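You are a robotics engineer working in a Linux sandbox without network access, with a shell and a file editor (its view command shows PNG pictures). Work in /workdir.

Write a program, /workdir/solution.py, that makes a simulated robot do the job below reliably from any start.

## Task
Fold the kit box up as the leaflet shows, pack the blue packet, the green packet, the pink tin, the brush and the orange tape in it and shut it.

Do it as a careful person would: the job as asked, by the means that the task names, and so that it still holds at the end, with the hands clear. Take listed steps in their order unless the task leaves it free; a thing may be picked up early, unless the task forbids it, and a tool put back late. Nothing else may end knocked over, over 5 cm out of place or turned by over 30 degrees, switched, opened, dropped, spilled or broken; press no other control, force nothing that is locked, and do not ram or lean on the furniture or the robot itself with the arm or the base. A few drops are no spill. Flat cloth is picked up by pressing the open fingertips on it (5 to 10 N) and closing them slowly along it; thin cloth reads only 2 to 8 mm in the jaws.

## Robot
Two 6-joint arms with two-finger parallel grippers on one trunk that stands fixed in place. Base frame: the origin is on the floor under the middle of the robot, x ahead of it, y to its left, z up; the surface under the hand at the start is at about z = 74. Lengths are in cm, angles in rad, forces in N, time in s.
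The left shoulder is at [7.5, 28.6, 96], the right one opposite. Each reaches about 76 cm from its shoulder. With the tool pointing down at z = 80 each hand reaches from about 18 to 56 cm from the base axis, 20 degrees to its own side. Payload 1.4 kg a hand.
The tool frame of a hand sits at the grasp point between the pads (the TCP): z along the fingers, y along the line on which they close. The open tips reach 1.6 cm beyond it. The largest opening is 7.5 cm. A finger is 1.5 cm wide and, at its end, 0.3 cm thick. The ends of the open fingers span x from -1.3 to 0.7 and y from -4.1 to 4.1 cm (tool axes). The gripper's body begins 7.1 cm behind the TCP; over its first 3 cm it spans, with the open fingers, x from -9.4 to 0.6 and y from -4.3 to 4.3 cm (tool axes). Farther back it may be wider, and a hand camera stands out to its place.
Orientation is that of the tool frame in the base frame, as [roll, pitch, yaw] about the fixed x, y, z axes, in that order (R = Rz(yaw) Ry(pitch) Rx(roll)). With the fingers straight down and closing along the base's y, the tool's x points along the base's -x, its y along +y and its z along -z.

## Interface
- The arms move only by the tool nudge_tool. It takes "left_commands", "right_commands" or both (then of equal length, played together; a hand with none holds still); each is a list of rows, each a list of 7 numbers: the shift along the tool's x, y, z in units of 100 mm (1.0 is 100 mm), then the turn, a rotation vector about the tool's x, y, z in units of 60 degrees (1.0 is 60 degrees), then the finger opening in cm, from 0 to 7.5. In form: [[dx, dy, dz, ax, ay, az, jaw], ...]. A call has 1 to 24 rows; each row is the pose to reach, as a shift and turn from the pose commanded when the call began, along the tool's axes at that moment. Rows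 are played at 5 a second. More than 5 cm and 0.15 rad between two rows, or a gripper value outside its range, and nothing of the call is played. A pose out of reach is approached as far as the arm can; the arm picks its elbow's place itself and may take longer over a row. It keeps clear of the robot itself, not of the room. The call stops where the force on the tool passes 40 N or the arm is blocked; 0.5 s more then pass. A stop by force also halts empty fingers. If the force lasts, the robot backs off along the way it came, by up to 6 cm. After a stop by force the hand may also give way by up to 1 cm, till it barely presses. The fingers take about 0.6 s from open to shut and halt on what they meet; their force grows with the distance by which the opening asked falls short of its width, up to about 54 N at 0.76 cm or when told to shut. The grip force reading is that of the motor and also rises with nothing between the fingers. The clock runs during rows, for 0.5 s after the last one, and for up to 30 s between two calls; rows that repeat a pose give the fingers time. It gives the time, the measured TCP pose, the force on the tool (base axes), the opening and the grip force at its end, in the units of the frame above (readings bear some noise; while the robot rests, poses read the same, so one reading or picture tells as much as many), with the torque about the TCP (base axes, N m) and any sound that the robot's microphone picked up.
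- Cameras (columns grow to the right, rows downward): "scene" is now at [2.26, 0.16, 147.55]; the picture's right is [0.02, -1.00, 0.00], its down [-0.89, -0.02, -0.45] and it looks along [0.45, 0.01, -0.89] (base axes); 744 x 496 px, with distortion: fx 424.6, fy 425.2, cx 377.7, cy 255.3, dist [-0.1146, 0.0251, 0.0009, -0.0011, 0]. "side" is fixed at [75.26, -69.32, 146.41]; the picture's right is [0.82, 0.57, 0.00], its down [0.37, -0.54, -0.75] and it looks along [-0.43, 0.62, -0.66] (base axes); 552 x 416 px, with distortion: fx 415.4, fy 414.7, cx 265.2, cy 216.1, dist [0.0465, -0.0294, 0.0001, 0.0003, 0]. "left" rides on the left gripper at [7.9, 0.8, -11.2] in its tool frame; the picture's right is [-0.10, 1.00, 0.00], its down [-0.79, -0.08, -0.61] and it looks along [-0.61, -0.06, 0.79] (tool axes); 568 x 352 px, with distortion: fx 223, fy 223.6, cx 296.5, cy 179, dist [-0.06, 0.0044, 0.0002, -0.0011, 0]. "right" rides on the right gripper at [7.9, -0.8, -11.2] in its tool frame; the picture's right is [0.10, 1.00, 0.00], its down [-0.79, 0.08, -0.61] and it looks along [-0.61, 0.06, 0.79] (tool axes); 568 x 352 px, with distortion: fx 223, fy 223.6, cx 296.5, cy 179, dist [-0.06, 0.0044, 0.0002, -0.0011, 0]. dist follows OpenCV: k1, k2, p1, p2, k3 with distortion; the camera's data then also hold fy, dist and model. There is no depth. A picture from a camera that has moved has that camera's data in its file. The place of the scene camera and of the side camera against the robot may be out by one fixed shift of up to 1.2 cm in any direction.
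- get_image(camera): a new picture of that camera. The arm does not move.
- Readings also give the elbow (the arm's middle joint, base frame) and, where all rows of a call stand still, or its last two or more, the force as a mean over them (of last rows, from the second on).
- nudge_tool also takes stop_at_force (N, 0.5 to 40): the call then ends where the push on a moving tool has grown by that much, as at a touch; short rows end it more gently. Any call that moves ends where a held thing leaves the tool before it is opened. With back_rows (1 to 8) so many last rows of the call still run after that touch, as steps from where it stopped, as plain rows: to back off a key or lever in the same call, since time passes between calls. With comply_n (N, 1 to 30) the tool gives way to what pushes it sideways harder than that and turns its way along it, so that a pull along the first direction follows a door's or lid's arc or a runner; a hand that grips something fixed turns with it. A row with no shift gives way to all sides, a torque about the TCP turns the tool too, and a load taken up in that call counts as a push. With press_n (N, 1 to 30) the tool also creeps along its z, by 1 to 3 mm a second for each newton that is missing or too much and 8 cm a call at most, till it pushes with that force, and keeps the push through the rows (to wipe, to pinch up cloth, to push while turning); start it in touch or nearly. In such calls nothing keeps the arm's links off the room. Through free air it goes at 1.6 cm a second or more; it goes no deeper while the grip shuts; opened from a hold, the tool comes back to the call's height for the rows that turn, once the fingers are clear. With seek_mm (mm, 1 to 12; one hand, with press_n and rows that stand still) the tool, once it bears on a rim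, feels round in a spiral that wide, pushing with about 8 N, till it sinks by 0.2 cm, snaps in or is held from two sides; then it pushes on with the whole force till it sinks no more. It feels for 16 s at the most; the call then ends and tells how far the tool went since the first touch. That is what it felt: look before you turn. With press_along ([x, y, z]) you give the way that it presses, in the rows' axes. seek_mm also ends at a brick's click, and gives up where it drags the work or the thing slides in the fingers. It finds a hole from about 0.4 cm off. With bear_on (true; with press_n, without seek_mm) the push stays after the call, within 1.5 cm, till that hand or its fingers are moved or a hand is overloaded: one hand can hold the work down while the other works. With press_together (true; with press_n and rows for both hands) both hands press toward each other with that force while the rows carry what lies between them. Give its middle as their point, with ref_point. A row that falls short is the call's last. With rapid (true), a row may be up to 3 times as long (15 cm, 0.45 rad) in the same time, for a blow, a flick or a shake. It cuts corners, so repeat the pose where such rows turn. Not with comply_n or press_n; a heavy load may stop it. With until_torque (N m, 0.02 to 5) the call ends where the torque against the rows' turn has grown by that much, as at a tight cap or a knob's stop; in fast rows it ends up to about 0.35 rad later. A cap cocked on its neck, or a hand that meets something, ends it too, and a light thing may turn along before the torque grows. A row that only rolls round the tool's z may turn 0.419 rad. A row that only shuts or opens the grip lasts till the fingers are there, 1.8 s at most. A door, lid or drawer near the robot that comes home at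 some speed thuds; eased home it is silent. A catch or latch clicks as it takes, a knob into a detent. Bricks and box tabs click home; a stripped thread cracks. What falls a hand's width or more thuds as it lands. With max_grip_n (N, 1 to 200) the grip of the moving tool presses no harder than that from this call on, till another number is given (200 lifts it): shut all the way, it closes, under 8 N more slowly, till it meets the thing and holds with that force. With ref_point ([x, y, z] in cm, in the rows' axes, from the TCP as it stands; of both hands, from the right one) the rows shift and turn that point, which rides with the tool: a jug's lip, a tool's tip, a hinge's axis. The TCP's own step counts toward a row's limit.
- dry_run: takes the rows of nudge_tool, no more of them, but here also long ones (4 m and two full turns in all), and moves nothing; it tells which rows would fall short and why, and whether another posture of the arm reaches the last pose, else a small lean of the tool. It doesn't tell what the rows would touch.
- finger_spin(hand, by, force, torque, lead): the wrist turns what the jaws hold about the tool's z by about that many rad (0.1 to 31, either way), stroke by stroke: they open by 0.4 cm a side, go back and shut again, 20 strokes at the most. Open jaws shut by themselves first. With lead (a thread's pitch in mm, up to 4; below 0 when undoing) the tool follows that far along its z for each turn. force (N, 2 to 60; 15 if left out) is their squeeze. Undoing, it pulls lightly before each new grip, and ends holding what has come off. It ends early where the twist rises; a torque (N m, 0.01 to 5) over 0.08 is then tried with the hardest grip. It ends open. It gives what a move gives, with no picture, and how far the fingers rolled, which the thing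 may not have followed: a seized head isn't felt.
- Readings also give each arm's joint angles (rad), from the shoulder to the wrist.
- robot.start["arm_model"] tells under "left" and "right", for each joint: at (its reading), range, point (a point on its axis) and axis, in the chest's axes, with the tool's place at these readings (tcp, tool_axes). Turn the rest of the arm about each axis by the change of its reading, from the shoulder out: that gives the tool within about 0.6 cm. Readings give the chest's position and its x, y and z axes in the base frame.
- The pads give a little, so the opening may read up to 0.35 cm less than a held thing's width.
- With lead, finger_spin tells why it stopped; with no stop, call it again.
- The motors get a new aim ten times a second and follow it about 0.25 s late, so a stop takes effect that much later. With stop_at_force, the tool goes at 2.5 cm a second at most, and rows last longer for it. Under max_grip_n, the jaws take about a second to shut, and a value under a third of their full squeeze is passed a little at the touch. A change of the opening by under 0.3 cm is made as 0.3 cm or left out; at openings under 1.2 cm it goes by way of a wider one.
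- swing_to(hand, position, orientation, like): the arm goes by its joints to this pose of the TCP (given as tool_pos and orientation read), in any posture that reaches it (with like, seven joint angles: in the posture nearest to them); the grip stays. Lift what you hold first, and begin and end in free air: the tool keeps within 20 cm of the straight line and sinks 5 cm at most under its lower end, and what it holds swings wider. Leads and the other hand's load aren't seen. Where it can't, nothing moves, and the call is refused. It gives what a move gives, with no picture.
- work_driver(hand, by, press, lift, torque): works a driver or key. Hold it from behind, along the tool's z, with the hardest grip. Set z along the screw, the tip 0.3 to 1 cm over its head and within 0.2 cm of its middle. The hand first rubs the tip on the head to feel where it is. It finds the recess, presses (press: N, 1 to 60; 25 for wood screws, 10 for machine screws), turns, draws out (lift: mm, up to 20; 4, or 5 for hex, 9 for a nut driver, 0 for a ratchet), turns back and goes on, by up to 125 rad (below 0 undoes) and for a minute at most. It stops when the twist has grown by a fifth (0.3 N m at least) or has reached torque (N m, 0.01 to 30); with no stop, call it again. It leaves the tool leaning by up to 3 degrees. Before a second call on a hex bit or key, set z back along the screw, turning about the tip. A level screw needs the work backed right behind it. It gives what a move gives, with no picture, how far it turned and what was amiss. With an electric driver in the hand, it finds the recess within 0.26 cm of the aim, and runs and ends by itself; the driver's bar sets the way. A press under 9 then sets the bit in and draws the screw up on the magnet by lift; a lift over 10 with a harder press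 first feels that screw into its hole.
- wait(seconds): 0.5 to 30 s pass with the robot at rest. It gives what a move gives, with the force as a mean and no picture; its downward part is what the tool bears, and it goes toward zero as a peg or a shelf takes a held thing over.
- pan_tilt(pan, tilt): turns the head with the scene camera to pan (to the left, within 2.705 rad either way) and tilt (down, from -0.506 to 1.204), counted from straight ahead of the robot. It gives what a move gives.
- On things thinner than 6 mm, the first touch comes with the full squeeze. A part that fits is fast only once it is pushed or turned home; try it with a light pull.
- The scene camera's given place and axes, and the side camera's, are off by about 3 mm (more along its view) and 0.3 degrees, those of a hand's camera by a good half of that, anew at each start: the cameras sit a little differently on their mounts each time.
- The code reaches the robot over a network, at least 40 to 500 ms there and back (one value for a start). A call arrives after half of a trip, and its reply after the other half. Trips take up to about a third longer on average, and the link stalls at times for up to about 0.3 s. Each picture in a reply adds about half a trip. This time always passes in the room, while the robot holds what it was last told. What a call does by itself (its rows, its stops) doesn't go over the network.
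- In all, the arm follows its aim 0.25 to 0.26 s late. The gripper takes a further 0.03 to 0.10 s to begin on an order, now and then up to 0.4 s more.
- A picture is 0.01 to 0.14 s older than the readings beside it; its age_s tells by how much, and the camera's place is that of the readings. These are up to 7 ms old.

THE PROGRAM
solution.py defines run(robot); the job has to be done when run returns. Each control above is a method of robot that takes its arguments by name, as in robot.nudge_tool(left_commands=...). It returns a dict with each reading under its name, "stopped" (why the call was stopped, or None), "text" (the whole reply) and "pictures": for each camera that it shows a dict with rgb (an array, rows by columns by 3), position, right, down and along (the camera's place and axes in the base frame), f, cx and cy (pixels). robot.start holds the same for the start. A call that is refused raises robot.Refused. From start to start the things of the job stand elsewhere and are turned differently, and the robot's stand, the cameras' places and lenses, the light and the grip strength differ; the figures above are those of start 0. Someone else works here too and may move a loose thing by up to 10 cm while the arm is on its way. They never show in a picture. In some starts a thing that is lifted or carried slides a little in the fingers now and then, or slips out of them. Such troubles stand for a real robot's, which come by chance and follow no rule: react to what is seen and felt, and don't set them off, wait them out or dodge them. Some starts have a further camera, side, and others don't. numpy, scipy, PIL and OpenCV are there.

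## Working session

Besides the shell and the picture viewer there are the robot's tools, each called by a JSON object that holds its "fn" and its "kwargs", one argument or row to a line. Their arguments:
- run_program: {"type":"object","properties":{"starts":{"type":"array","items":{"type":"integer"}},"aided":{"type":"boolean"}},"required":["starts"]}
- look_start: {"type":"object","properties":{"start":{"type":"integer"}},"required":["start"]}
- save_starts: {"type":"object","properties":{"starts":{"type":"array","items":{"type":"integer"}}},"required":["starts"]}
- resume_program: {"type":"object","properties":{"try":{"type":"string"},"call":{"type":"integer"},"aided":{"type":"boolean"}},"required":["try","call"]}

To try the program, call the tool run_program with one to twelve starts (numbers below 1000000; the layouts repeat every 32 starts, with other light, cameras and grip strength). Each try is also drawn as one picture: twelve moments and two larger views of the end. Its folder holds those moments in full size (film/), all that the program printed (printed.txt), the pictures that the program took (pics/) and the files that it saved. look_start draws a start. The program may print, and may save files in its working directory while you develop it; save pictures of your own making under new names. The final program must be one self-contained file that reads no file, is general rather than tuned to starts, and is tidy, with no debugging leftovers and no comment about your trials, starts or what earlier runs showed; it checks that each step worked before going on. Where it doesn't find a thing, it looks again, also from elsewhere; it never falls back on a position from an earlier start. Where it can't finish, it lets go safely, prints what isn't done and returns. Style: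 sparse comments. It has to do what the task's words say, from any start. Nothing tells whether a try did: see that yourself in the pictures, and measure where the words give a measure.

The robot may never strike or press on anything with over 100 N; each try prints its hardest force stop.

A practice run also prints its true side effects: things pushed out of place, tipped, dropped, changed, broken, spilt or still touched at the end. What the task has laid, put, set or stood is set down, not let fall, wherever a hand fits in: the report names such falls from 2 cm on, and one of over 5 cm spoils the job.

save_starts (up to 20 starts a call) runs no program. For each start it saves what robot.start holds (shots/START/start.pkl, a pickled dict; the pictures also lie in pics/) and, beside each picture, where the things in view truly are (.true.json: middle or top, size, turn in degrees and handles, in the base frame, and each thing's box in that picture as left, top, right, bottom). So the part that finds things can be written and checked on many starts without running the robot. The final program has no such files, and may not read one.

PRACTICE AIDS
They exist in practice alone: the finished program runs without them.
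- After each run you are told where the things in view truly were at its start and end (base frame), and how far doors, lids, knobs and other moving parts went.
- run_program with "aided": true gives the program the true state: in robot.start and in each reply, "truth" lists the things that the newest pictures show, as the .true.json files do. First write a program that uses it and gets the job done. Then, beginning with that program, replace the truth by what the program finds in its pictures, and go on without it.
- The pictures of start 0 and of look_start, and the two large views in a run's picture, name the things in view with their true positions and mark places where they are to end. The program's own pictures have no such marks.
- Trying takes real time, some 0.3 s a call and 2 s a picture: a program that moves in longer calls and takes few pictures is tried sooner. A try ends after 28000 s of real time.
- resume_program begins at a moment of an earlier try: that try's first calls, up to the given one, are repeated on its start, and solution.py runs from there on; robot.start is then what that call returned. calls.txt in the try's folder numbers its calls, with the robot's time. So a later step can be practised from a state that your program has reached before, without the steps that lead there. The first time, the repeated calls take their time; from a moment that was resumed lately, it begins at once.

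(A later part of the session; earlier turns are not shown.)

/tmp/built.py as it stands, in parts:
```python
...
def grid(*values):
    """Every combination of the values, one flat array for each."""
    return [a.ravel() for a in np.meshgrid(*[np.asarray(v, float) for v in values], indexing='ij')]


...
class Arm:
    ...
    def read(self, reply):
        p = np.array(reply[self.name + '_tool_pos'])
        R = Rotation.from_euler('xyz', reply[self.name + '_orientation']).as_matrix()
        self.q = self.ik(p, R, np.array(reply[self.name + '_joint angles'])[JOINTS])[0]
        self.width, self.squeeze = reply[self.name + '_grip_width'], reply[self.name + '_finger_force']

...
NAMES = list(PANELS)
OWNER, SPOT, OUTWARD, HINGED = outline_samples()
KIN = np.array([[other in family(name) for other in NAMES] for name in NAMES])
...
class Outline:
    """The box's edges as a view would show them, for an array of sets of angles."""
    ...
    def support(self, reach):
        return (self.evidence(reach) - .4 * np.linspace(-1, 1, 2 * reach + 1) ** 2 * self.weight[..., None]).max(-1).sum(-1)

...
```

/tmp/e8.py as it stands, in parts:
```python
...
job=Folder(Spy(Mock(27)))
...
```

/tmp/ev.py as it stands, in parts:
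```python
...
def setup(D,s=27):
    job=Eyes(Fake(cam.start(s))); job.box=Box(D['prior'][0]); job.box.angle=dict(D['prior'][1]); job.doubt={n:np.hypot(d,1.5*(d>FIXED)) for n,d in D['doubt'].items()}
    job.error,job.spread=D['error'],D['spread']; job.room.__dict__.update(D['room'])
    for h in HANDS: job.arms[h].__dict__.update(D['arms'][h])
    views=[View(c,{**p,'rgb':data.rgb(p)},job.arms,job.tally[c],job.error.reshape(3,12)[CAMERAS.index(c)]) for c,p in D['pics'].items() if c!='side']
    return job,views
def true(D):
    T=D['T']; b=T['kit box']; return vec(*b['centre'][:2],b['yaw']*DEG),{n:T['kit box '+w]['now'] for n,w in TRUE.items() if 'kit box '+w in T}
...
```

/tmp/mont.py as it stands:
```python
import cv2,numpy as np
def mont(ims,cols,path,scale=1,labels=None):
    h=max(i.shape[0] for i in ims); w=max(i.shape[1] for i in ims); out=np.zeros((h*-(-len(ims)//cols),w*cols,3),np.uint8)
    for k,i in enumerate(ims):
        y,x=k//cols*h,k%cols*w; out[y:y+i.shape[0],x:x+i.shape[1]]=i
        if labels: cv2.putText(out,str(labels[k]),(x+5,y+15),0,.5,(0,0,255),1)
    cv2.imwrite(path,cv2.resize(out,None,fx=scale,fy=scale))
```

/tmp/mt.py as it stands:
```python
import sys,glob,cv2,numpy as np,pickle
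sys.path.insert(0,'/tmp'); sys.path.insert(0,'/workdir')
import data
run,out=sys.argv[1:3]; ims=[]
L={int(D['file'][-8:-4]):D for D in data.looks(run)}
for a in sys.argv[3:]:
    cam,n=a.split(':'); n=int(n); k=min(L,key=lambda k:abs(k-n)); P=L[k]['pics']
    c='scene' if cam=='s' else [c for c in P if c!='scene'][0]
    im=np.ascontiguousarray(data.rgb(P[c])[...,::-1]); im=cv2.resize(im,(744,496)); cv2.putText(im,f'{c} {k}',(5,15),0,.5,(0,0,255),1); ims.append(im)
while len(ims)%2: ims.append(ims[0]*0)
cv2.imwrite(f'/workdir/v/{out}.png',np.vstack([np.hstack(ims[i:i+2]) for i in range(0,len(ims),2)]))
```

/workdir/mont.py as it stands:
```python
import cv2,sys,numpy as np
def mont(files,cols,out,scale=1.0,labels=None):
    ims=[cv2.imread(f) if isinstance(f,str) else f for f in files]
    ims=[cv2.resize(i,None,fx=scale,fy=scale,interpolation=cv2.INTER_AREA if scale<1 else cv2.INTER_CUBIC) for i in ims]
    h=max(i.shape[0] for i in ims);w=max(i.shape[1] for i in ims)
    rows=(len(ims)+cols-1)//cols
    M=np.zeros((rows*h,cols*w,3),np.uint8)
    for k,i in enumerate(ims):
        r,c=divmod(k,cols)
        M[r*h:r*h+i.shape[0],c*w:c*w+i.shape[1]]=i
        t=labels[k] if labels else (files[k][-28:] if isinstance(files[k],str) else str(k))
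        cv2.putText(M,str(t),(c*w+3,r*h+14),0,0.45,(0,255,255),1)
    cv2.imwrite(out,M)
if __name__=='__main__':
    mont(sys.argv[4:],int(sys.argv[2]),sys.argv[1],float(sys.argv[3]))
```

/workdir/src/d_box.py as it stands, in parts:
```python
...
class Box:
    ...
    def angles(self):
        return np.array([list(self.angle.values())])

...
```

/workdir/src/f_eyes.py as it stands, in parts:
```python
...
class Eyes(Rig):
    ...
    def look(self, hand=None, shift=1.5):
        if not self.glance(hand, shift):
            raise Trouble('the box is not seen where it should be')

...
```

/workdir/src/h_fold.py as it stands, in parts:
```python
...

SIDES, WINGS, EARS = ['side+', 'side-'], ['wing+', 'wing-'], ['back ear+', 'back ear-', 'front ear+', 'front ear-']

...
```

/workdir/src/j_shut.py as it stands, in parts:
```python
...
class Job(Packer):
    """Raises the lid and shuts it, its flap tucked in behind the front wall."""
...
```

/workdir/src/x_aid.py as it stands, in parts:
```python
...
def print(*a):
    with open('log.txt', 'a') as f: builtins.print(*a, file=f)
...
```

View /workdir/v/a.png

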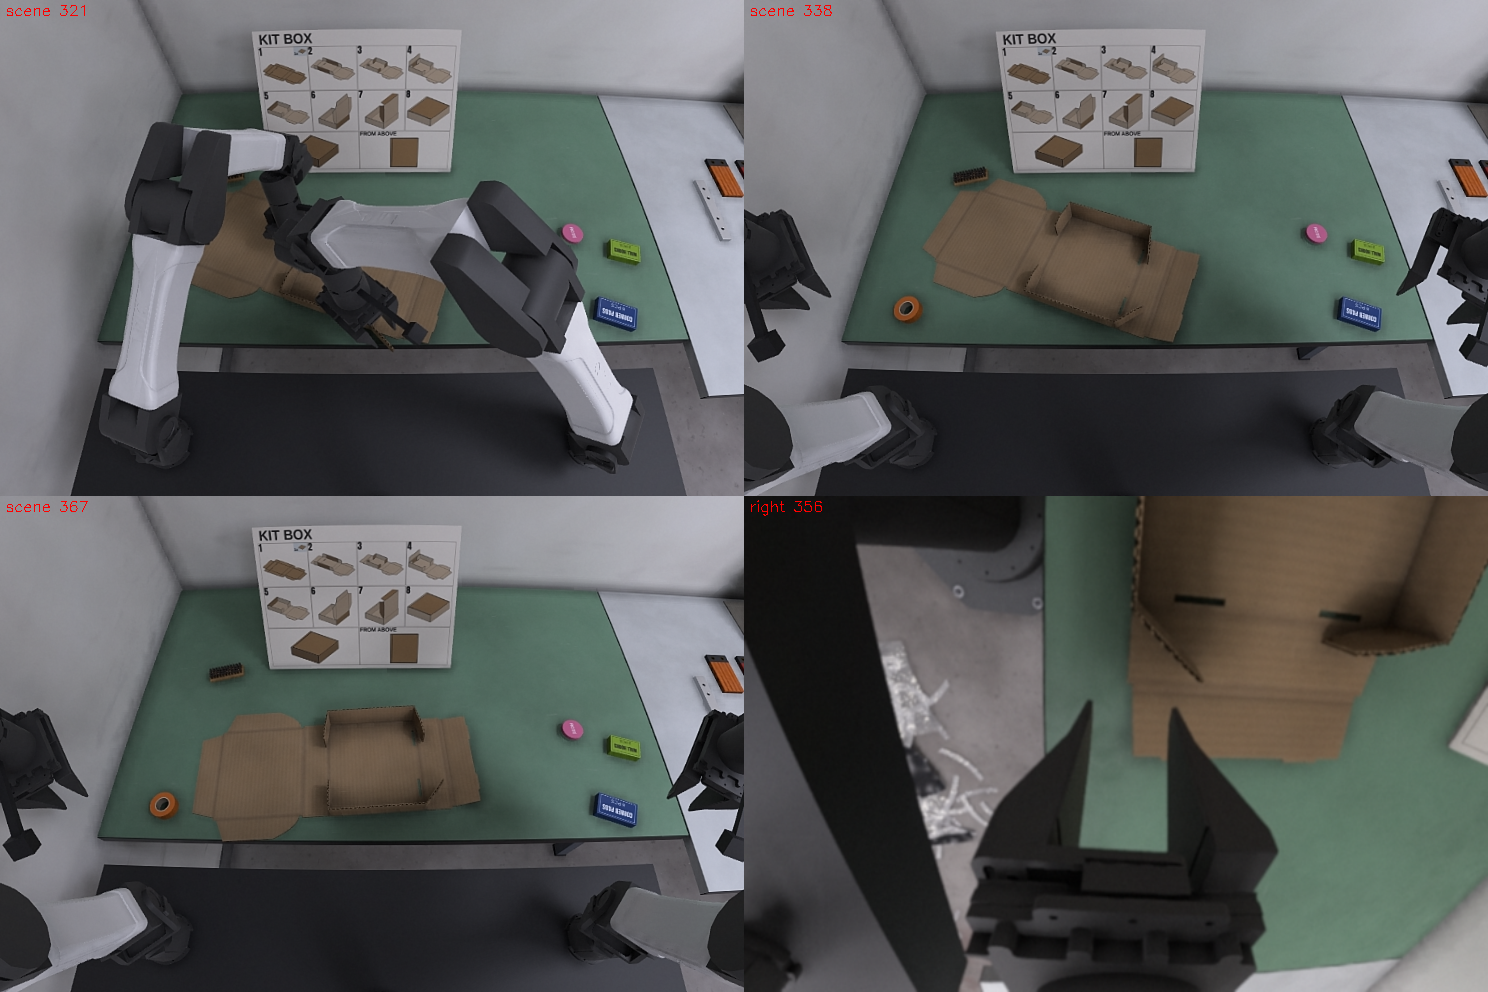

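```bash
cd /workdir; cat /tmp/full.py; cat src/x_aid.py | sed -n 1,121p; cat /tmp/data.py 2>/dev/null || cat data.py
```

```text
import sys,time,pickle; sys.path.insert(0,'/workdir'); sys.path.insert(0,'/tmp')
_t=open('/tmp/ev.py').read().replace("'a_base b_reach c_arm d_box d_view d_room e_rig f_eyes'","'a_base b_reach c_arm d_box d_view d_room e_rig f_eyes g_strokes h_fold i_pack j_shut'").replace('job=Eyes(','job=Job(')
exec(_t)
def state(run,n,s=27):
    D=look(run,n); job=Job(Fake(cam.start(s))); job.box=Box(D['fit'][0]); job.box.angle=dict(D['fit'][1]); job.room.__dict__.update(D['room']); job.room.items=dict(D['items']); job.error,job.spread=D['error'],D['spread']
    for h in HANDS: job.arms[h].__dict__.update(D['arms'][h])
    job.log=lambda *a: None
    return job,D
import pickle, os, glob, time
np.set_printoptions(precision=1, suppress=True, linewidth=200)
import builtins
def print(*a):
    with open('log.txt', 'a') as f: builtins.print(*a, file=f)
TRUE = {'front': 'front wall', 'top': 'wall top', 'inner': 'inner wall', 'back': 'back wall', 'lid': 'lid', 'flap': 'lid flap'}
for _t, _w in (('+', 'right'), ('-', 'left')):
    TRUE.update({'side' + _t: _w + ' side', 'front ear' + _t: _w + ' front ear', 'back ear' + _t: _w + ' back ear', 'wing' + _t: _w + ' lid wing'})
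SHORT = {n: ''.join(w[0] for w in n.split())+(n[-1] if n[-1] in '+-' else n[1:3]) for n in TRUE}


SEEN = {}


class Spy:
    def __init__(s, robot):
        s.r, s.start, s.Refused, s.n, s.T, s.clock, s.fresh = robot, robot.start, robot.Refused, 0, {}, robot.start['clock'], {}
        s.take(robot.start)

    def take(s, r):
        s.clock = r.get('clock', s.clock)
        s.P = (getattr(s, 'P', None) if 'P' in s.__dict__ else [])[-3:] + [(c, {**{k: v for k, v in p.items() if k != 'rgb'}, 'n': s.n}) for c, p in (r.get('pictures') or {}).items()]
        for t in r.get('truth', []): s.T[t['name']] = t; s.fresh[t['name']] = s.n

    def __getattr__(s, name):
        def call(**k):
            r = getattr(s.r, name)(**k); s.n += 1; s.take(r)
            if name == 'nudge_tool':
                s.reply = r
                odd = [l for l in r['text'].split('\n') if not l.startswith(('left_', 'right_', 'chest', 'head', 'clock', 'truth', 'stops so far')) and 'joints allow' not in l and l]
                if odd: print('   ', s.n, ' / '.join(odd)[:400])
            return r
        return call

    def pics(s, n): return dict(s.P[-n:])

    def angles(s):
        A = {n: s.T['kit box ' + w]['now'] for n, w in TRUE.items() if 'kit box ' + w in s.T}
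        if 'lid' in A and 'centre' in s.T['kit box lid'] and s.fresh['kit box lid'] >= s.fresh.get('kit box back wall', -1) and s.T['kit box lid']['centre'][2] > 75:
            p = Box(s.pose()).local(vec(*s.T['kit box lid']['centre'])); l = A['lid'] * DEG
            A['back'] = (np.arctan2(p[2] - .15, p[1] - 9.15) - np.arctan2(8.68 * np.sin(l), 5.05 + 8.68 * np.cos(l))) / DEG
        return A

    def pose(s):
        b = s.T['kit box']; return vec(*b['centre'][:2], b['yaw'] * DEG)


class Dev:
    def log(self, what, plan, *more):
        if what == 'share': self.share = more[0]; return
        if what == 'rise': return more[0] and print('   rise %.2f' % more[0], more[1], more[2])
        if what in ("up", "stroke", "again", "rock", "tuck"): T = self.robot.angles(); return print(self.robot.n, what, *[round(float(m), 2) if isinstance(m, float) else m for m in more], "f%.0f t%.1f s%.1f" % (T["front"], T["top"], T["top"] + T["inner"]) if "top" in T and "inner" in T and "front" in T else "")
        T, E = self.robot.angles(), dict(self.box.angle)
        if not T: T = E
        for X in (T, E):
            if 'top' in X and 'inner' in X: X['inner'] += X['top']
        new = [n for n, a in T.items() if n in E and (abs(a - SEEN.get(n, (0, 0))[0]) > 2.5 or abs(E[n] - SEEN.get(n, (0, 0))[1]) > 4)]
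        A = ' '.join('%s %.0f%s%.0f' % (SHORT[n], E[n], '/' if self.robot.n - self.robot.fresh.get('kit box ' + TRUE[n], 0) < 4 else '~', T[n]) for n in new)
        SEEN.update({n: (T[n], E[n]) for n in new})
        p = self.box.pose / vec(1, 1, DEG); e = p - self.robot.pose() / vec(1, 1, DEG) if 'kit box' in self.robot.T else 0 * p; e[2] = wrap(e[2], 360)
        print('%d %.0fs' % (self.robot.n, self.robot.clock), what, plan and '%s m%.1f' % (plan.hand[0], plan.margin), *[round(float(m), 2) if isinstance(m, float) else m for m in more],
              '|', p.round(), e if abs(e / (1, 1, 4)).max() > .3 else '', 'sh%.2f' % self.share if self.share < .8 else '', A)

    def play(self, arm, aims, jaws, *more, **options):
        try:
            return super().play(arm, aims, jaws, *more, **options)
        finally:
            r = self.robot.reply; F = np.array(r[arm.name + '_contact_force'])
            if norm(F) > 15 or norm(arm.force[:3]) > 10:
                with open('forces.txt', 'a') as f: builtins.print(self.robot.n, arm.name[0], 'plan', arm.force[:3], 'read', F, 'felt', arm.felt(), 'q', arm.q, 'tip', arm.pose()[0], 'z', arm.pose()[1][:, 2], 'w %.1f' % arm.width, r['stopped'] or '', file=f)

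    def glance(self, hand=None, shift=1.5, learn=False):
        D = dict(arms={h: dict(a.__dict__) for h, a in self.arms.items()}, prior=(self.box.pose.copy(), dict(self.box.angle)), doubt=dict(self.doubt), shift=shift, learn=learn,
                 error=self.error, spread=self.spread, room={k: v for k, v in self.room.__dict__.items() if k not in ('bare', 'maps')})
        ok = super().glance(hand, shift, learn)
        D.update(pics=self.robot.pics(len(self.views)), T=dict(self.robot.T), fresh=dict(self.robot.fresh), fit=(self.box.pose.copy(), dict(self.box.angle), self.share, ok), items=dict(self.room.items))
        if not ok: print('   not seen', self.robot.n, '%.2f' % self.share)
        pickle.dump(D, open('look%04d.pkl' % self.robot.n, 'wb'))
        return ok

    def checkpoint(self, label):
        state = {k: v for k, v in self.__dict__.items() if k not in ('robot', 'troubles', 'arms', 'box', 'room', 'last', 'failures', 'views', 'cramped')}
        D = dict(state=state, arms={h: a.__dict__ for h, a in self.arms.items()}, box=self.box.__dict__, room={k: v for k, v in self.room.__dict__.items() if k != 'maps'}, T=self.robot.T, n=self.robot.n, label=label,
                 start={k: v for k, v in self.robot.start.items() if k != 'pictures'})
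        self.note(self.robot.wait(seconds=.5)); D['n'] = self.robot.n; D['clock'] = self.robot.clock; D['tip'] = self.arms['left'].q.copy()
        if not os.environ.get('MOCK'): pickle.dump(D, open('/workdir/ck/%s_%s.pkl' % (os.path.basename(os.getcwd()), label), 'wb'))
        print('checkpoint', label, 'call', self.robot.n)


def resumed(Job, robot):
    spy = Spy(robot)
    if robot.start['clock'] < 1: return Job(spy), None
    for f in sorted(glob.glob('/workdir/ck/*.pkl'))[::-1]:
        D = pickle.load(open(f, 'rb'))
        if abs(D['clock'] - robot.start['clock']) < .06 and abs(np.array(robot.start['left_joint angles'])[JOINTS] - D['tip']).max() < .01:
            spy.start = D['start']; job = Job(spy); job.__dict__.update(D['state']); job.box = Box(vec(0, 0, 0)); job.box.__dict__.update(D['box']); job.room.__dict__.update(D['room'])
            for h in HANDS: job.arms[h].__dict__.update(D['arms'][h])
            job.clicked |= D['state'].get('tucked', False); spy.T = {**D['T'], **spy.T}; spy.fresh = dict.fromkeys(spy.T, 0); spy.n = D['n']; print('resumed', f)
            return job, D['label']
    raise RuntimeError('no checkpoint %s' % robot.start['clock'])





def at_look(Job, robot, run, n, pressed=(), tucked=False):
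    spy = Spy(robot); C = pickle.load(open('/workdir/ck/%s_cal.pkl' % run, 'rb')); D = pickle.load(open('/workdir/runs/%s/look%04d.pkl' % (run, n), 'rb'))
    spy.start = C['start']; job = Job(spy); job.__dict__.update(C['state']); job.room.__dict__.update(C['room']); job.room.__dict__.update(D['room']); job.room.items = dict(D['items'])
    job.box = Box(D['fit'][0]); job.box.angle = dict(D['fit'][1]); job.doubt = {k: min(v, 4.) for k, v in D['doubt'].items()}; job.pressed, job.clicked = set(pressed), tucked
    for h in HANDS: job.arms[h].__dict__.update(D['arms'][h])
    spy.T = {**D['T'], **spy.T}; spy.fresh = dict.fromkeys(spy.T, 0); spy.n = n
    return job


def at_any(Job, robot, places, pressed=(), tucked=False):
    q = np.r_[np.array(robot.start['left_joint angles'])[JOINTS], np.array(robot.start['right_joint angles'])[JOINTS]]
    def off(place):
        D = pickle.load(open('/workdir/runs/%s/look%04d.pkl' % place, 'rb'))
        return abs(np.r_[D['arms']['left']['q'], D['arms']['right']['q']] - q).max()
    place = min(places, key=off); print('at', place, '%.3f' % off(place))
    return at_look(Job, robot, *place, pressed, tucked)
import pickle, glob, json, os, numpy as np, cv2
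def looks(run):
    """All recorded looks of a run, with their pictures' files."""
    run = glob.glob(f'/workdir/runs/{run}*')[0]
    I = [(f, json.load(open(f))) for f in sorted(glob.glob(run + '/pics/*.json'), key=lambda f: int(os.path.basename(f).split('_')[0])) if 'true' not in f and '/000_' not in f]
    out, k = [], 0
    for f in sorted(glob.glob(run + '/look*.pkl') + glob.glob(run + '/cal*.pkl'), key=lambda f: f[-8:]):
        D = pickle.load(open(f, 'rb')); D['file'] = f
        for c, p in sorted(D['pics'].items(), key=lambda a: a[1]['n']):
            j = k
            while j < len(I) and not (I[j][0].endswith(c + '.json') and np.allclose(I[j][1]['position'], p['position'], atol=.011)): j += 1
            if j < len(I): p['file'] = I[j][0][:-4] + 'png'; k = j + 1
            else: del D['pics'][c]
        out.append(D)
    return out
def rgb(p): return cv2.imread(p['file'])[..., ::-1].copy()
```

```bash
cd /workdir; cat /tmp/ev.py
```

```text
import sys,time,pickle; sys.path.insert(0,'/workdir')
src=''.join(open('/workdir/src/'+f+'.py').read() for f in 'a_base b_reach c_arm d_box d_view d_room e_rig f_eyes'.split())
open('/tmp/built.py','w').write(src); sys.path.insert(0,'/tmp')
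from built import *
import data, cam
from mont import mont
np.set_printoptions(precision=2,suppress=True,linewidth=220)
class Fake:
    def __init__(s,start): s.start=start
def load(job,D,cams=None):
    for h in HANDS: job.arms[h].__dict__.update(D['arms'][h]); job.arms[h].offset=job.error.reshape(3,12)[CAMERAS.index(h)][:6].copy()
    return [View(c,{**p,'rgb':data.rgb(p)},job.arms,job.tally[c],job.error.reshape(3,12)[CAMERAS.index(c)]) for c,p in D['pics'].items() if c!='side' and (cams is None or c in cams)]
def draw(job,view,rgb,scale=1.5,mask=True):
    im=rgb[...,::-1].copy()
    if mask: im[view.maps[...,3]<.5]=im[view.maps[...,3]<.5]*.6+np.array([60,0,0])
    im=cv2.resize(im,None,fx=scale,fy=scale,interpolation=cv2.INTER_CUBIC)
    o=Outline(view,job.box.pose,job.box.angles()); off,cl=o.offsets(2)
    for p,w,c,f in zip(view.pixels(o.point[0]),o.weight[0],cl,o.free[0]):
        if w>0 and abs(p).max()<2000: cv2.circle(im,(int((p[0]+.5)*scale),int((p[1]+.5)*scale)),1,((0,255,0) if f else (255,255,0)) if c>.3 else (0,0,255) if c<-.3 else (160,160,160),-1)
    return im
TRUE = {'front': 'front wall', 'top': 'wall top', 'inner': 'inner wall', 'back': 'back wall', 'lid': 'lid', 'flap': 'lid flap'}
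for _t, _w in (('+', 'right'), ('-', 'left')):
    TRUE.update({'side' + _t: _w + ' side', 'front ear' + _t: _w + ' front ear', 'back ear' + _t: _w + ' back ear', 'wing' + _t: _w + ' lid wing'})
_L={}
def look(run,n):
    if run not in _L: _L[run]={int(D['file'][-8:-4]):D for D in data.looks(run)}
    return _L[run][n] if n else _L[run]
def setup(D,s=27):
    job=Eyes(Fake(cam.start(s))); job.box=Box(D['prior'][0]); job.box.angle=dict(D['prior'][1]); job.doubt={n:np.hypot(d,1.5*(d>FIXED)) for n,d in D['doubt'].items()}
    job.error,job.spread=D['error'],D['spread']; job.room.__dict__.update(D['room'])
    for h in HANDS: job.arms[h].__dict__.update(D['arms'][h])
    views=[View(c,{**p,'rgb':data.rgb(p)},job.arms,job.tally[c],job.error.reshape(3,12)[CAMERAS.index(c)]) for c,p in D['pics'].items() if c!='side']
    return job,views
def true(D):
    T=D['T']; b=T['kit box']; return vec(*b['centre'][:2],b['yaw']*DEG),{n:T['kit box '+w]['now'] for n,w in TRUE.items() if 'kit box '+w in T}
def show(job,views,D,scale=1.5):
    ims=[]
    for v in views:
        im=draw(job,v,data.rgb(D['pics'][v.camera]),scale*(1.6 if v.camera=='scene' else 1))
        if v.camera=='scene':
            c=v.pixels(job.box.world(6*EY))*scale*1.6; w,h=round(568*scale),round(352*scale); x=int(np.clip(c[0]-w/2,0,im.shape[1]-w)); y=int(np.clip(c[1]-h/2,0,im.shape[0]-h)); im=im[y:y+h,x:x+w]
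        ims.append(im)
    if len(ims)==1: ims.append(0*ims[0])
    return np.hstack(ims)
```

```bash
cd /workdir; cat > /tmp/e1.py <<'E'
exec(open('/tmp/full.py').read())
Job.log=lambda *a:None
run='133_start65'; name='front ear-'
i=NAMES.index(name)
for n in (338,349,356,367,374):
    D=look(run,n); job,views=setup(D); job.box.pose=D['fit'][0]; job.box.angle=dict(D['fit'][1])
    vals=np.arange(-12,100,6.); A=np.repeat(job.box.angles(),len(vals),0); A[:,i]=vals
    print(n, 'doubt %.1f'%job.doubt[name], 'true',true(D)[1].get(name)); print('      ',vals.astype(int))
    for v in views:
        for lab,ch in (('own',np.flatnonzero(KIN[i][OWNER])[::2]),('all',np.flatnonzero((KIN[i]|KIN[NAMES.index('front')])[OWNER])[::2])):
            s=Outline(v,job.box.pose,A,ch).support(2 if v.arm else 1); print(v.camera[:5],lab,(s-s.max()).round().astype(int), round(s.max()))
E
python3 /tmp/e1.py
```

```text
Traceback (most recent call last):
  File "/tmp/e1.py", line 6, in <module>
    D=look(run,n); job,views=setup(D); job.box.pose=D['fit'][0]; job.box.angle=dict(D['fit'][1])
                             ~~~~~^^^
  File "<string>", line 29, in setup
  File "/tmp/built.py", line 1044, in __init__
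    super().__init__(robot)
    ~~~~~~~~~~~~~~~~^^^^^^^
  File "/tmp/built.py", line 809, in __init__
    self.robot, self.troubles = robot, (Trouble, robot.Refused, np.linalg.LinAlgError)
                                                 ^^^^^^^^^^^^^
AttributeError: 'Fake' object has no attribute 'Refused'
```

```bash
cd /workdir; sed -i 's/    def __init__(s,start): s.start=start/    Refused=KeyError\n    def __init__(s,start): s.start=start/' /tmp/ev.py; python3 /tmp/e1.py
```

```text
338 doubt 20.1 true 51.0
       [-12  -6   0   6  12  18  24  30  36  42  48  54  60  66  72  78  84  90  96]
scene own [-8 -4 -2 -4 -6 -5 -6 -6 -5 -4 -1  0 -3 -4 -5 -4 -3 -4 -4] 6
scene all [-10  -3   0  -2  -4  -5  -4  -4  -4  -5  -2  -1  -2  -3  -4  -4  -2  -2  -4] 29
349 doubt 2.2 true 51.0
       [-12  -6   0   6  12  18  24  30  36  42  48  54  60  66  72  78  84  90  96]
scene own [-6 -2  0 -2 -2 -2 -2 -2 -2 -2 -2 -2 -2 -2 -2 -2 -2 -2 -2] 2
scene all [-5 -2  0 -1 -1 -1 -1 -1 -1 -1 -1 -1 -1 -1 -1 -1 -1 -1 -1] 11
left own [-7 -6 -7 -3 -1 -3 -2 -2 -2 -1  0 -1 -2 -3 -3 -3 -2 -1 -2] 4
left all [-6 -8 -8 -6 -4 -2 -3 -3 -2  0  0 -2 -2 -3 -3 -3 -3 -3 -4] 14
356 doubt 2.2 true 51.0
       [-12  -6   0   6  12  18  24  30  36  42  48  54  60  66  72  78  84  90  96]
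scene own [-6 -3 -2 -3 -5 -5 -6 -5 -3 -2  0  0 -3 -3 -3 -3 -4 -3 -1] 5
scene all [-8 -3 -1 -3 -4 -5 -5 -5 -3 -2 -1  0 -2 -3 -4 -4 -5 -4 -3] 20
right own [-14 -10  -6  -6  -9  -7  -8  -6  -7  -3   0  -2  -5  -7  -7  -7  -6  -3  -3] 7
right all [-13 -10  -6  -6  -9  -9  -7  -6  -4  -1   0  -4  -6  -7  -7  -7  -7  -5  -3] 31
367 doubt 20.1 true 50.9
       [-12  -6   0   6  12  18  24  30  36  42  48  54  60  66  72  78  84  90  96]
scene own [-9 -5 -3 -5 -6 -6 -6 -6 -4 -3 -1  0 -2 -4 -5 -5 -6 -4 -2] 6
scene all [-8 -4  0 -3 -5 -5 -4 -4 -3 -2 -1  0 -2 -3 -4 -4 -4 -3 -2] 30
374 doubt 2.3 true 50.9
       [-12  -6   0   6  12  18  24  30  36  42  48  54  60  66  72  78  84  90  96]
scene own [-7 -4 -2 -3 -5 -5 -6 -5 -4 -3  0 -1 -4 -4 -5 -4 -5 -4 -2] 5
scene all [-7 -3  0 -2 -3 -3 -3 -4 -3 -2 -1  0 -3 -4 -4 -3 -4 -3 -1] 20
right own [-14 -10  -6  -7  -9 -10  -9  -8  -6  -5   0  -3  -6  -7  -7  -7  -8  -4  -4] 7
right all [-12  -8  -4  -5  -7  -7  -7  -6  -6  -5  -1  -1  -5  -5  -7  -6  -5   0   0] 28
```

```bash
cd /workdir; cat src/j_shut.py src/z_run.py src/x_main.py; ls runs/133_start79 | grep look | tail -12 | tr '\n' ' '; python3 /tmp/mt.py 133_start79 a s:701 s:719 h:714 s:737 s:742 h:742 s:750 s:759
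```

```text
# ---------------------------------------------------------------- shutting

class Job(Packer):
    """Raises the lid and shuts it, its flap tucked in behind the front wall."""

    def slope(self):
        return self.box.angle['back'] + self.box.angle['lid']

    def lift_lid(self, clasp, hand):
        plan = self.plan(lift_stroke(self.box), family('back'), clasp.arm.balls(), [hand])
        plan, keys = self.bring(plan, lambda: lift_stroke(self.box))
        self.move(plan.arm, keys[:2])
        if self.grip(plan.arm, 0, 10, hold=4) < .08:
            raise Trouble('missed the wing')
        self.move(plan.arm, keys[2:8])
        self.move(plan.arm, keys[8:], max_grip_n=200)
        self.expect('back', self.box.angle['back'] + 9, 9)
        self.expect('lid', self.box.angle['lid'] + 4, 6)
        self.look(hand)
        self.log('lifted', plan)

    def raise_lid(self):
        lid, wall, ajar = family('back'), family('front') + EARS[2:], Box(self.box.pose)
        ajar.angle.update(back=max(15., self.box.angle['back']), lid=self.box.angle['lid'])
        self.suit(lift_stroke(self.box), push_stroke(ajar), clasp_stroke(ajar))
        push, clasp = self.partners(lambda: push_stroke(ajar), lid, lambda: clasp_stroke(ajar), wall, True)
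        clasp, holding = self.approach(lambda: clasp_stroke(self.box), wall, clasp, push.balls()[:1], [clasp.hand])
        self.move(clasp.arm, holding[:2])
        if self.grip(clasp.arm, 0, 14, hold=4) < .08:
            raise Trouble('missed the front wall')
        self.move(clasp.arm, holding[2:4])
        for attempt in range(3):
            if lid_end(self.box)[2] < 3.5:
                self.lift_lid(clasp, push.hand)
        if lid_end(self.box)[2] < 3:
            raise Trouble('the lid lies flat')
        push, keys = self.bring(self.plan(push_stroke(self.box), lid, clasp.balls(), [push.hand], True), lambda: push_stroke(self.box))
        holding = self.again(clasp, clasp_stroke(self.box))
        self.move(push.arm, keys[:3])
        self.move(push.arm, keys[3:9])
        self.move(clasp.arm, holding[2:3])
        self.move(clasp.arm, [key(holding[2][0] + .6 * placement(self.box.pose)[0][:, 1], holding[2][1], 2.1), holding[8]], step=1.)
        self.move(push.arm, keys[9:10])
        self.move(clasp.arm, holding[10:])
        self.move(push.arm, keys[10:11])
        self.room.items = {}
        self.expect('back', 89, 2)
        self.expect('lid', 57, 6)
        self.look(clasp.hand)
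        self.log('over', push)
        if self.slope() < 130:
            raise Trouble('the lid has fallen back')
        self.cap(clasp.arm, push.arm, keys[11:])

    def cap(self, arm, other, away=()):
        start, flap, v = self.slope() - 88, self.box.angle['flap'], placement(self.box.pose)[0][:, 1]

        def make():
            return cap_stroke(start, flap)

        there = other.balls()
        cap = self.choose(make().moved(*placement(self.box.pose)), None, [there] * 3 + [there + 99] * 9, [arm.name], True)
        self.last = cap
        self.travel(arm, cap.keys[0])
        self.move(arm, cap.keys[1:3], step=1.)
        if away:
            self.move(other, away)
        prop = self.plan(prop_stroke(), NAMES, cap.balls(), [other.name])
        self.travel(other, prop.keys[0])
        self.expect('lid', max(start + 2, 64), 3)
        self.glance(other.name)
        self.log('took', cap)
        propping = self.again(prop, prop_stroke())
        self.move(other, propping[:4], step=1.)
        self.box.pose[:2] += (self.box.local(other.pose()[0])[1] - 9.7) * v[:2]
        keys, bias = self.again(cap, make()), np.zeros(3)
        for i in range(3, 8):
            bias = self.settle(arm, keys[i], bias, vec(3, 3, 1))
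            self.log('cap', prop, i, bias, self.box.local(arm.pose()[0])[1:], self.box.local(keys[i][0])[1:])
        self.move(arm, keys[8:11], step=1.)
        self.move(arm, keys[11:])
        self.move(other, propping[4:])
        self.expect('back', 87, 2)
        self.expect('lid', 88, 10)
        self.expect('flap', 80, 20)
        self.look(arm.name)
        self.log('shut', None)

    def shut(self, enough=174):
        def step():
            for name in EARS[:2] * int(self.box.angle['back'] < 25):
                if self.box.angle[name] < 77:
                    self.attempt('turning an ear back in', lambda: self.fold_ear(name, 77, 3))
            self.release()
            self.doubt.update(dict.fromkeys(WINGS + EARS, FIXED))
            if self.slope() < 130:
                return self.raise_lid()
            cap = cap_stroke(self.slope() - 88, self.box.angle['flap'])
            self.suit(cap, prop_stroke())
            plan = self.plan(cap)
            self.park(self.arms[OTHER[plan.hand]], plan.balls())
            self.cap(plan.arm, self.arms[OTHER[plan.hand]])
        self.persist('shutting the lid', lambda: self.slope() > enough, step, 6, ['back', 'lid', 'flap'])

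    def leave(self):
        for again in range(3):
            try:
                for arm in self.arms.values():
                    self.withdraw(arm)
                return self.stand_back()
            except self.troubles as trouble:
                print(f'standing back: {trouble}')

    def finish(self):
        self.shut()
        self.attempt('pressing the tabs home', self.press_home)
        self.attempt('looking the box over', self.review)
        self.shut(163)


def run(robot):
    job = Job(robot)
    steps = {'finding the blank': job.find_blank, 'checking the hands against the cameras': job.calibrate,
             'standing the sides up': job.fold_sides, 'turning the ears in': job.fold_ears,
             'rolling the front wall over': job.fold_front, "folding the lid's wings and flap": job.fold_lid,
             'packing': job.pack_all, 'shutting the lid': job.finish}
    try:
        for what, step in list(steps.items()):
            step()
            del steps[what]
        print('The box is folded, packed and shut.')
    except job.troubles as trouble:
        print(f'Stopped: {trouble}. Not done: {"; ".join(steps)}.')
    finally:
        job.leave()


class Trial(Dev, Job):
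    pass


def run(robot):
    job, at = resumed(Trial, robot)
    def cal():
        job.find_blank(); job.calibrate(); r = job.room
        job.log('cal', None, vec(r.near, r.far, r.right, r.left), r.leaflet / vec(1, 1, DEG), {n[:5]: round(float(norm(p[:2] - job.robot.T[n]['centre'][:2])), 1) if n in job.robot.T else 0 for n, p in r.items.items()})
    steps = [('cal', cal)] + [('flat', job.fold_sides), ('ears', job.fold_ears), ('front', job.fold_front), ('wings', job.fold_lid), ('pack', job.pack_all), ('shut', job.finish)]
    first = [n for n, f in steps].index(at) + 1 if at else 0
    for n, f in steps[first:]:
        try: f()
        except Exception:
            import traceback; print(traceback.format_exc()[-900:]); break
        job.checkpoint(n)
    job.leave(); print('cpu %.0f' % time.process_time())
look0707.pkl look0713.pkl look0719.pkl look0722.pkl look0728.pkl look0731.pkl look0737.pkl look0741.pkl look0750.pkl look0759.pkl look0762.pkl look0769.pkl 
```

View /workdir/v/a.png

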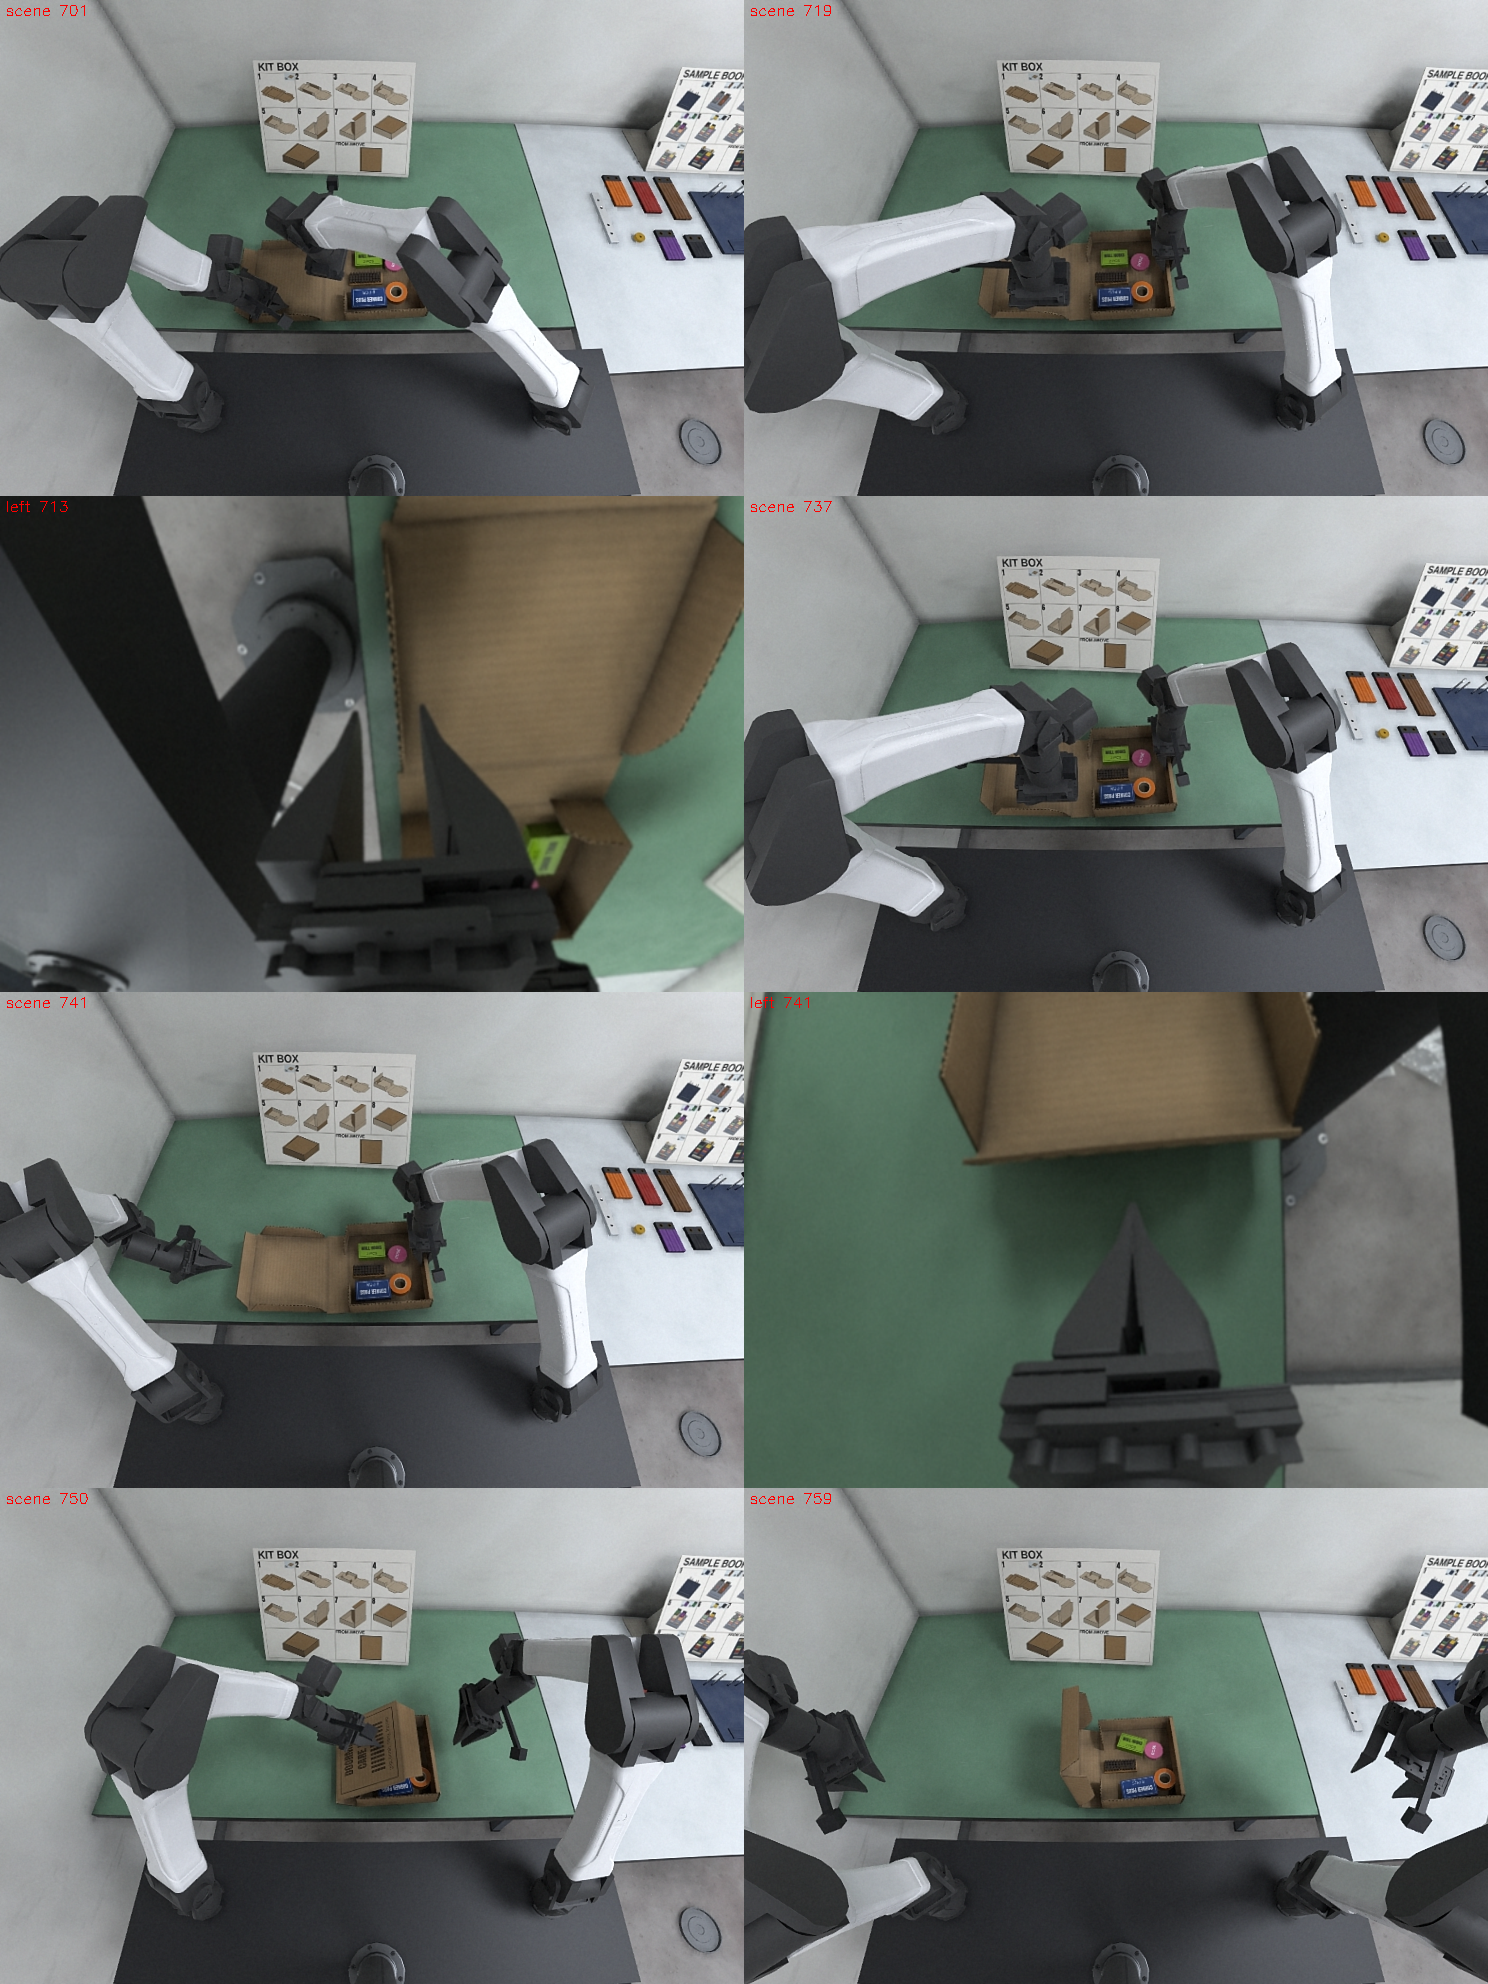

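```bash
cd /workdir; cat > /tmp/e2.py <<'E'
exec(open('/tmp/full.py').read())
run='133_start79'
for n in (750,759,769):
    D=look(run,n); job,views=setup(D); print(n,'prior',{k:round(D['prior'][1][k]) for k in ('back','lid','flap')},'fit',{k:round(D['fit'][1][k]) for k in ('back','lid','flap')},D['fit'][2:], 'true',{k:round(v) for k,v in true(D)[1].items() if k in ('back','lid','flap','wing+','wing-')}, D['fit'][0], true(D)[0], D['T']['kit box'])
    job.box.pose=D['fit'][0]; job.box.angle=dict(D['prior'][1])
    b,l=grid(np.arange(0,113,3.),np.arange(0,113,3.)); A=np.repeat(job.box.angles(),len(b),0); A[:,NAMES.index('back')]=b; A[:,NAMES.index('lid')]=l
    t=time.time(); s=sum(Outline(v,job.box.pose,A,np.flatnonzero(KIN[NAMES.index('back')][OWNER])[::2]).support(2 if v.arm else 1) for v in views); print(time.time()-t)
    for i in np.argsort(-s)[:6]: print('  ',b[i],l[i],round(s[i],1))
E
python3 /tmp/e2.py; awk '$1>700' runs/133_start79/forces.txt | cut -c1-200; sed -n '707,752p' runs/133_start79/calls.txt | cut -c1-100 | head -50
```

```text
750 prior {'back': 89, 'lid': 57, 'flap': 58} fit {'back': 89, 'lid': 57, 'flap': 58} (np.float64(0.5660377358490566), False) true {'back': 0, 'lid': 111, 'flap': 59, 'wing+': 112, 'wing-': 134} [37.33 -2.04  0.07] [37.6  -3.9   0.05] {'name': 'kit box', 'centre': [37.6, -3.9, 74.1], 'size': [20.3, 18.3, 0.3], 'yaw': 3.0, 'tilt': 0, 'foot_top_z': [74.0, 74.3]}
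1.2652263641357422
   51.0 99.0 70.3
   48.0 102.0 60.7
   54.0 96.0 56.3
   45.0 105.0 48.9
   57.0 93.0 42.2
   42.0 108.0 28.4
759 prior {'back': 89, 'lid': 57, 'flap': 58} fit {'back': 111, 'lid': 79, 'flap': 68} (np.float64(0.8305084745762712), True) true {'back': 33, 'lid': 66, 'flap': 59, 'wing+': 93, 'wing-': 92} [37.42 -3.82  0.07] [37.1  -4.    0.07] {'name': 'kit box', 'centre': [37.1, -4.0, 74.1], 'size': [20.3, 18.3, 0.3], 'yaw': 4.0, 'tilt': 0, 'foot_top_z': [74.0, 74.3]}
0.4776332378387451
   18.0 66.0 49.6
   21.0 63.0 49.1
   15.0 69.0 47.4
   24.0 60.0 46.1
   12.0 72.0 42.8
   27.0 57.0 42.0
769 prior {'back': 110, 'lid': 79, 'flap': 69} fit {'back': 110, 'lid': 79, 'flap': 69} (np.float64(0.7802197802197802), True) true {'back': 33, 'lid': 66, 'flap': 59, 'wing+': 93, 'wing-': 92} [37.42 -3.81  0.07] [37.2  -4.    0.07] {'name': 'kit box', 'centre': [37.2, -4.0, 74.1], 'size': [20.3, 18.3, 0.3], 'yaw': 4.0, 'tilt': 0, 'foot_top_z': [74.0, 74.3]}
0.5174548625946045
   18.0 66.0 54.0
   15.0 69.0 52.0
   21.0 63.0 51.0
   12.0 72.0 48.8
   24.0 60.0 46.5
   9.0 75.0 45.2
710 r plan [  0.   0. -12.] read [ 0.9  1.9 13.4] felt [-0.6 -2.  -8.7] q [0.5 0.8 1.6 0.8 1.6 0.4] tip [ 37.9 -10.1  76.4] z [ 0. -0. -1.] w 0.9 
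764 r plan [  0.   0. -26.] read [-1.1 -0.3 29.5] felt [ -0.1  -1.7 -26.6] q [ 0.6  0.6  1.7  0.9  1.6 -1.1] tip [ 37.7 -12.5  79.4] z [-0. -0. -1.] w 0.0 
765 r plan [  0.   0. -26.] read [-1.1  0.9 29.6] felt [ -0.2  -1.5 -26.7] q [ 0.6  0.6  1.7  0.9  1.6 -1.1] tip [ 37.6 -12.5  79.4] z [-0. -0. -1.] w 0.0 
766 r plan [  0.   0. -26.] read [-1.2 -0.1 29.3] felt [ -0.   -1.5 -27.1] q [ 0.6  0.6  1.7  0.9  1.6 -1.1] tip [ 37.7 -12.5  79.5] z [-0. -0. -1.] w 0.0 
707 1442.7 s get_image
708 1444.9 s nudge_tool
709 1447.9 s nudge_tool
710 1449.8 s nudge_tool
711 1454.2 s nudge_tool
712 1454.3 s get_image
713 1454.5 s get_image
714 1456.6 s nudge_tool
715 1459.8 s nudge_tool
716 1462.8 s nudge_tool
717 1466.1 s nudge_tool
718 1466.2 s get_image
719 1466.4 s get_image
720 1469.0 s nudge_tool
721 1469.1 s get_image
722 1469.3 s get_image
723 1471.8 s nudge_tool
724 1474.8 s nudge_tool
725 1477.8 s nudge_tool
726 1481.0 s nudge_tool
727 1481.2 s get_image
728 1481.4 s get_image
729 1484.0 s nudge_tool
730 1484.1 s get_image
731 1484.3 s get_image
732 1486.9 s nudge_tool
733 1490.1 s nudge_tool
734 1493.1 s nudge_tool
735 1496.3 s nudge_tool
736 1496.4 s get_image
737 1496.6 s get_image
738 1503.3 s nudge_tool
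739 1505.3 s nudge_tool
740 1505.4 s get_image
741 1505.6 s get_image
742 1508.9 s nudge_tool
743 1513.6 s nudge_tool
744 1515.2 s nudge_tool
745 1518.0 s nudge_tool
746 1519.2 s nudge_tool
747 1521.2 s nudge_tool
748 1522.4 s nudge_tool
749 1522.5 s get_image
750 1522.7 s get_image
751 1525.5 s nudge_tool
752 1527.1 s nudge_tool
```

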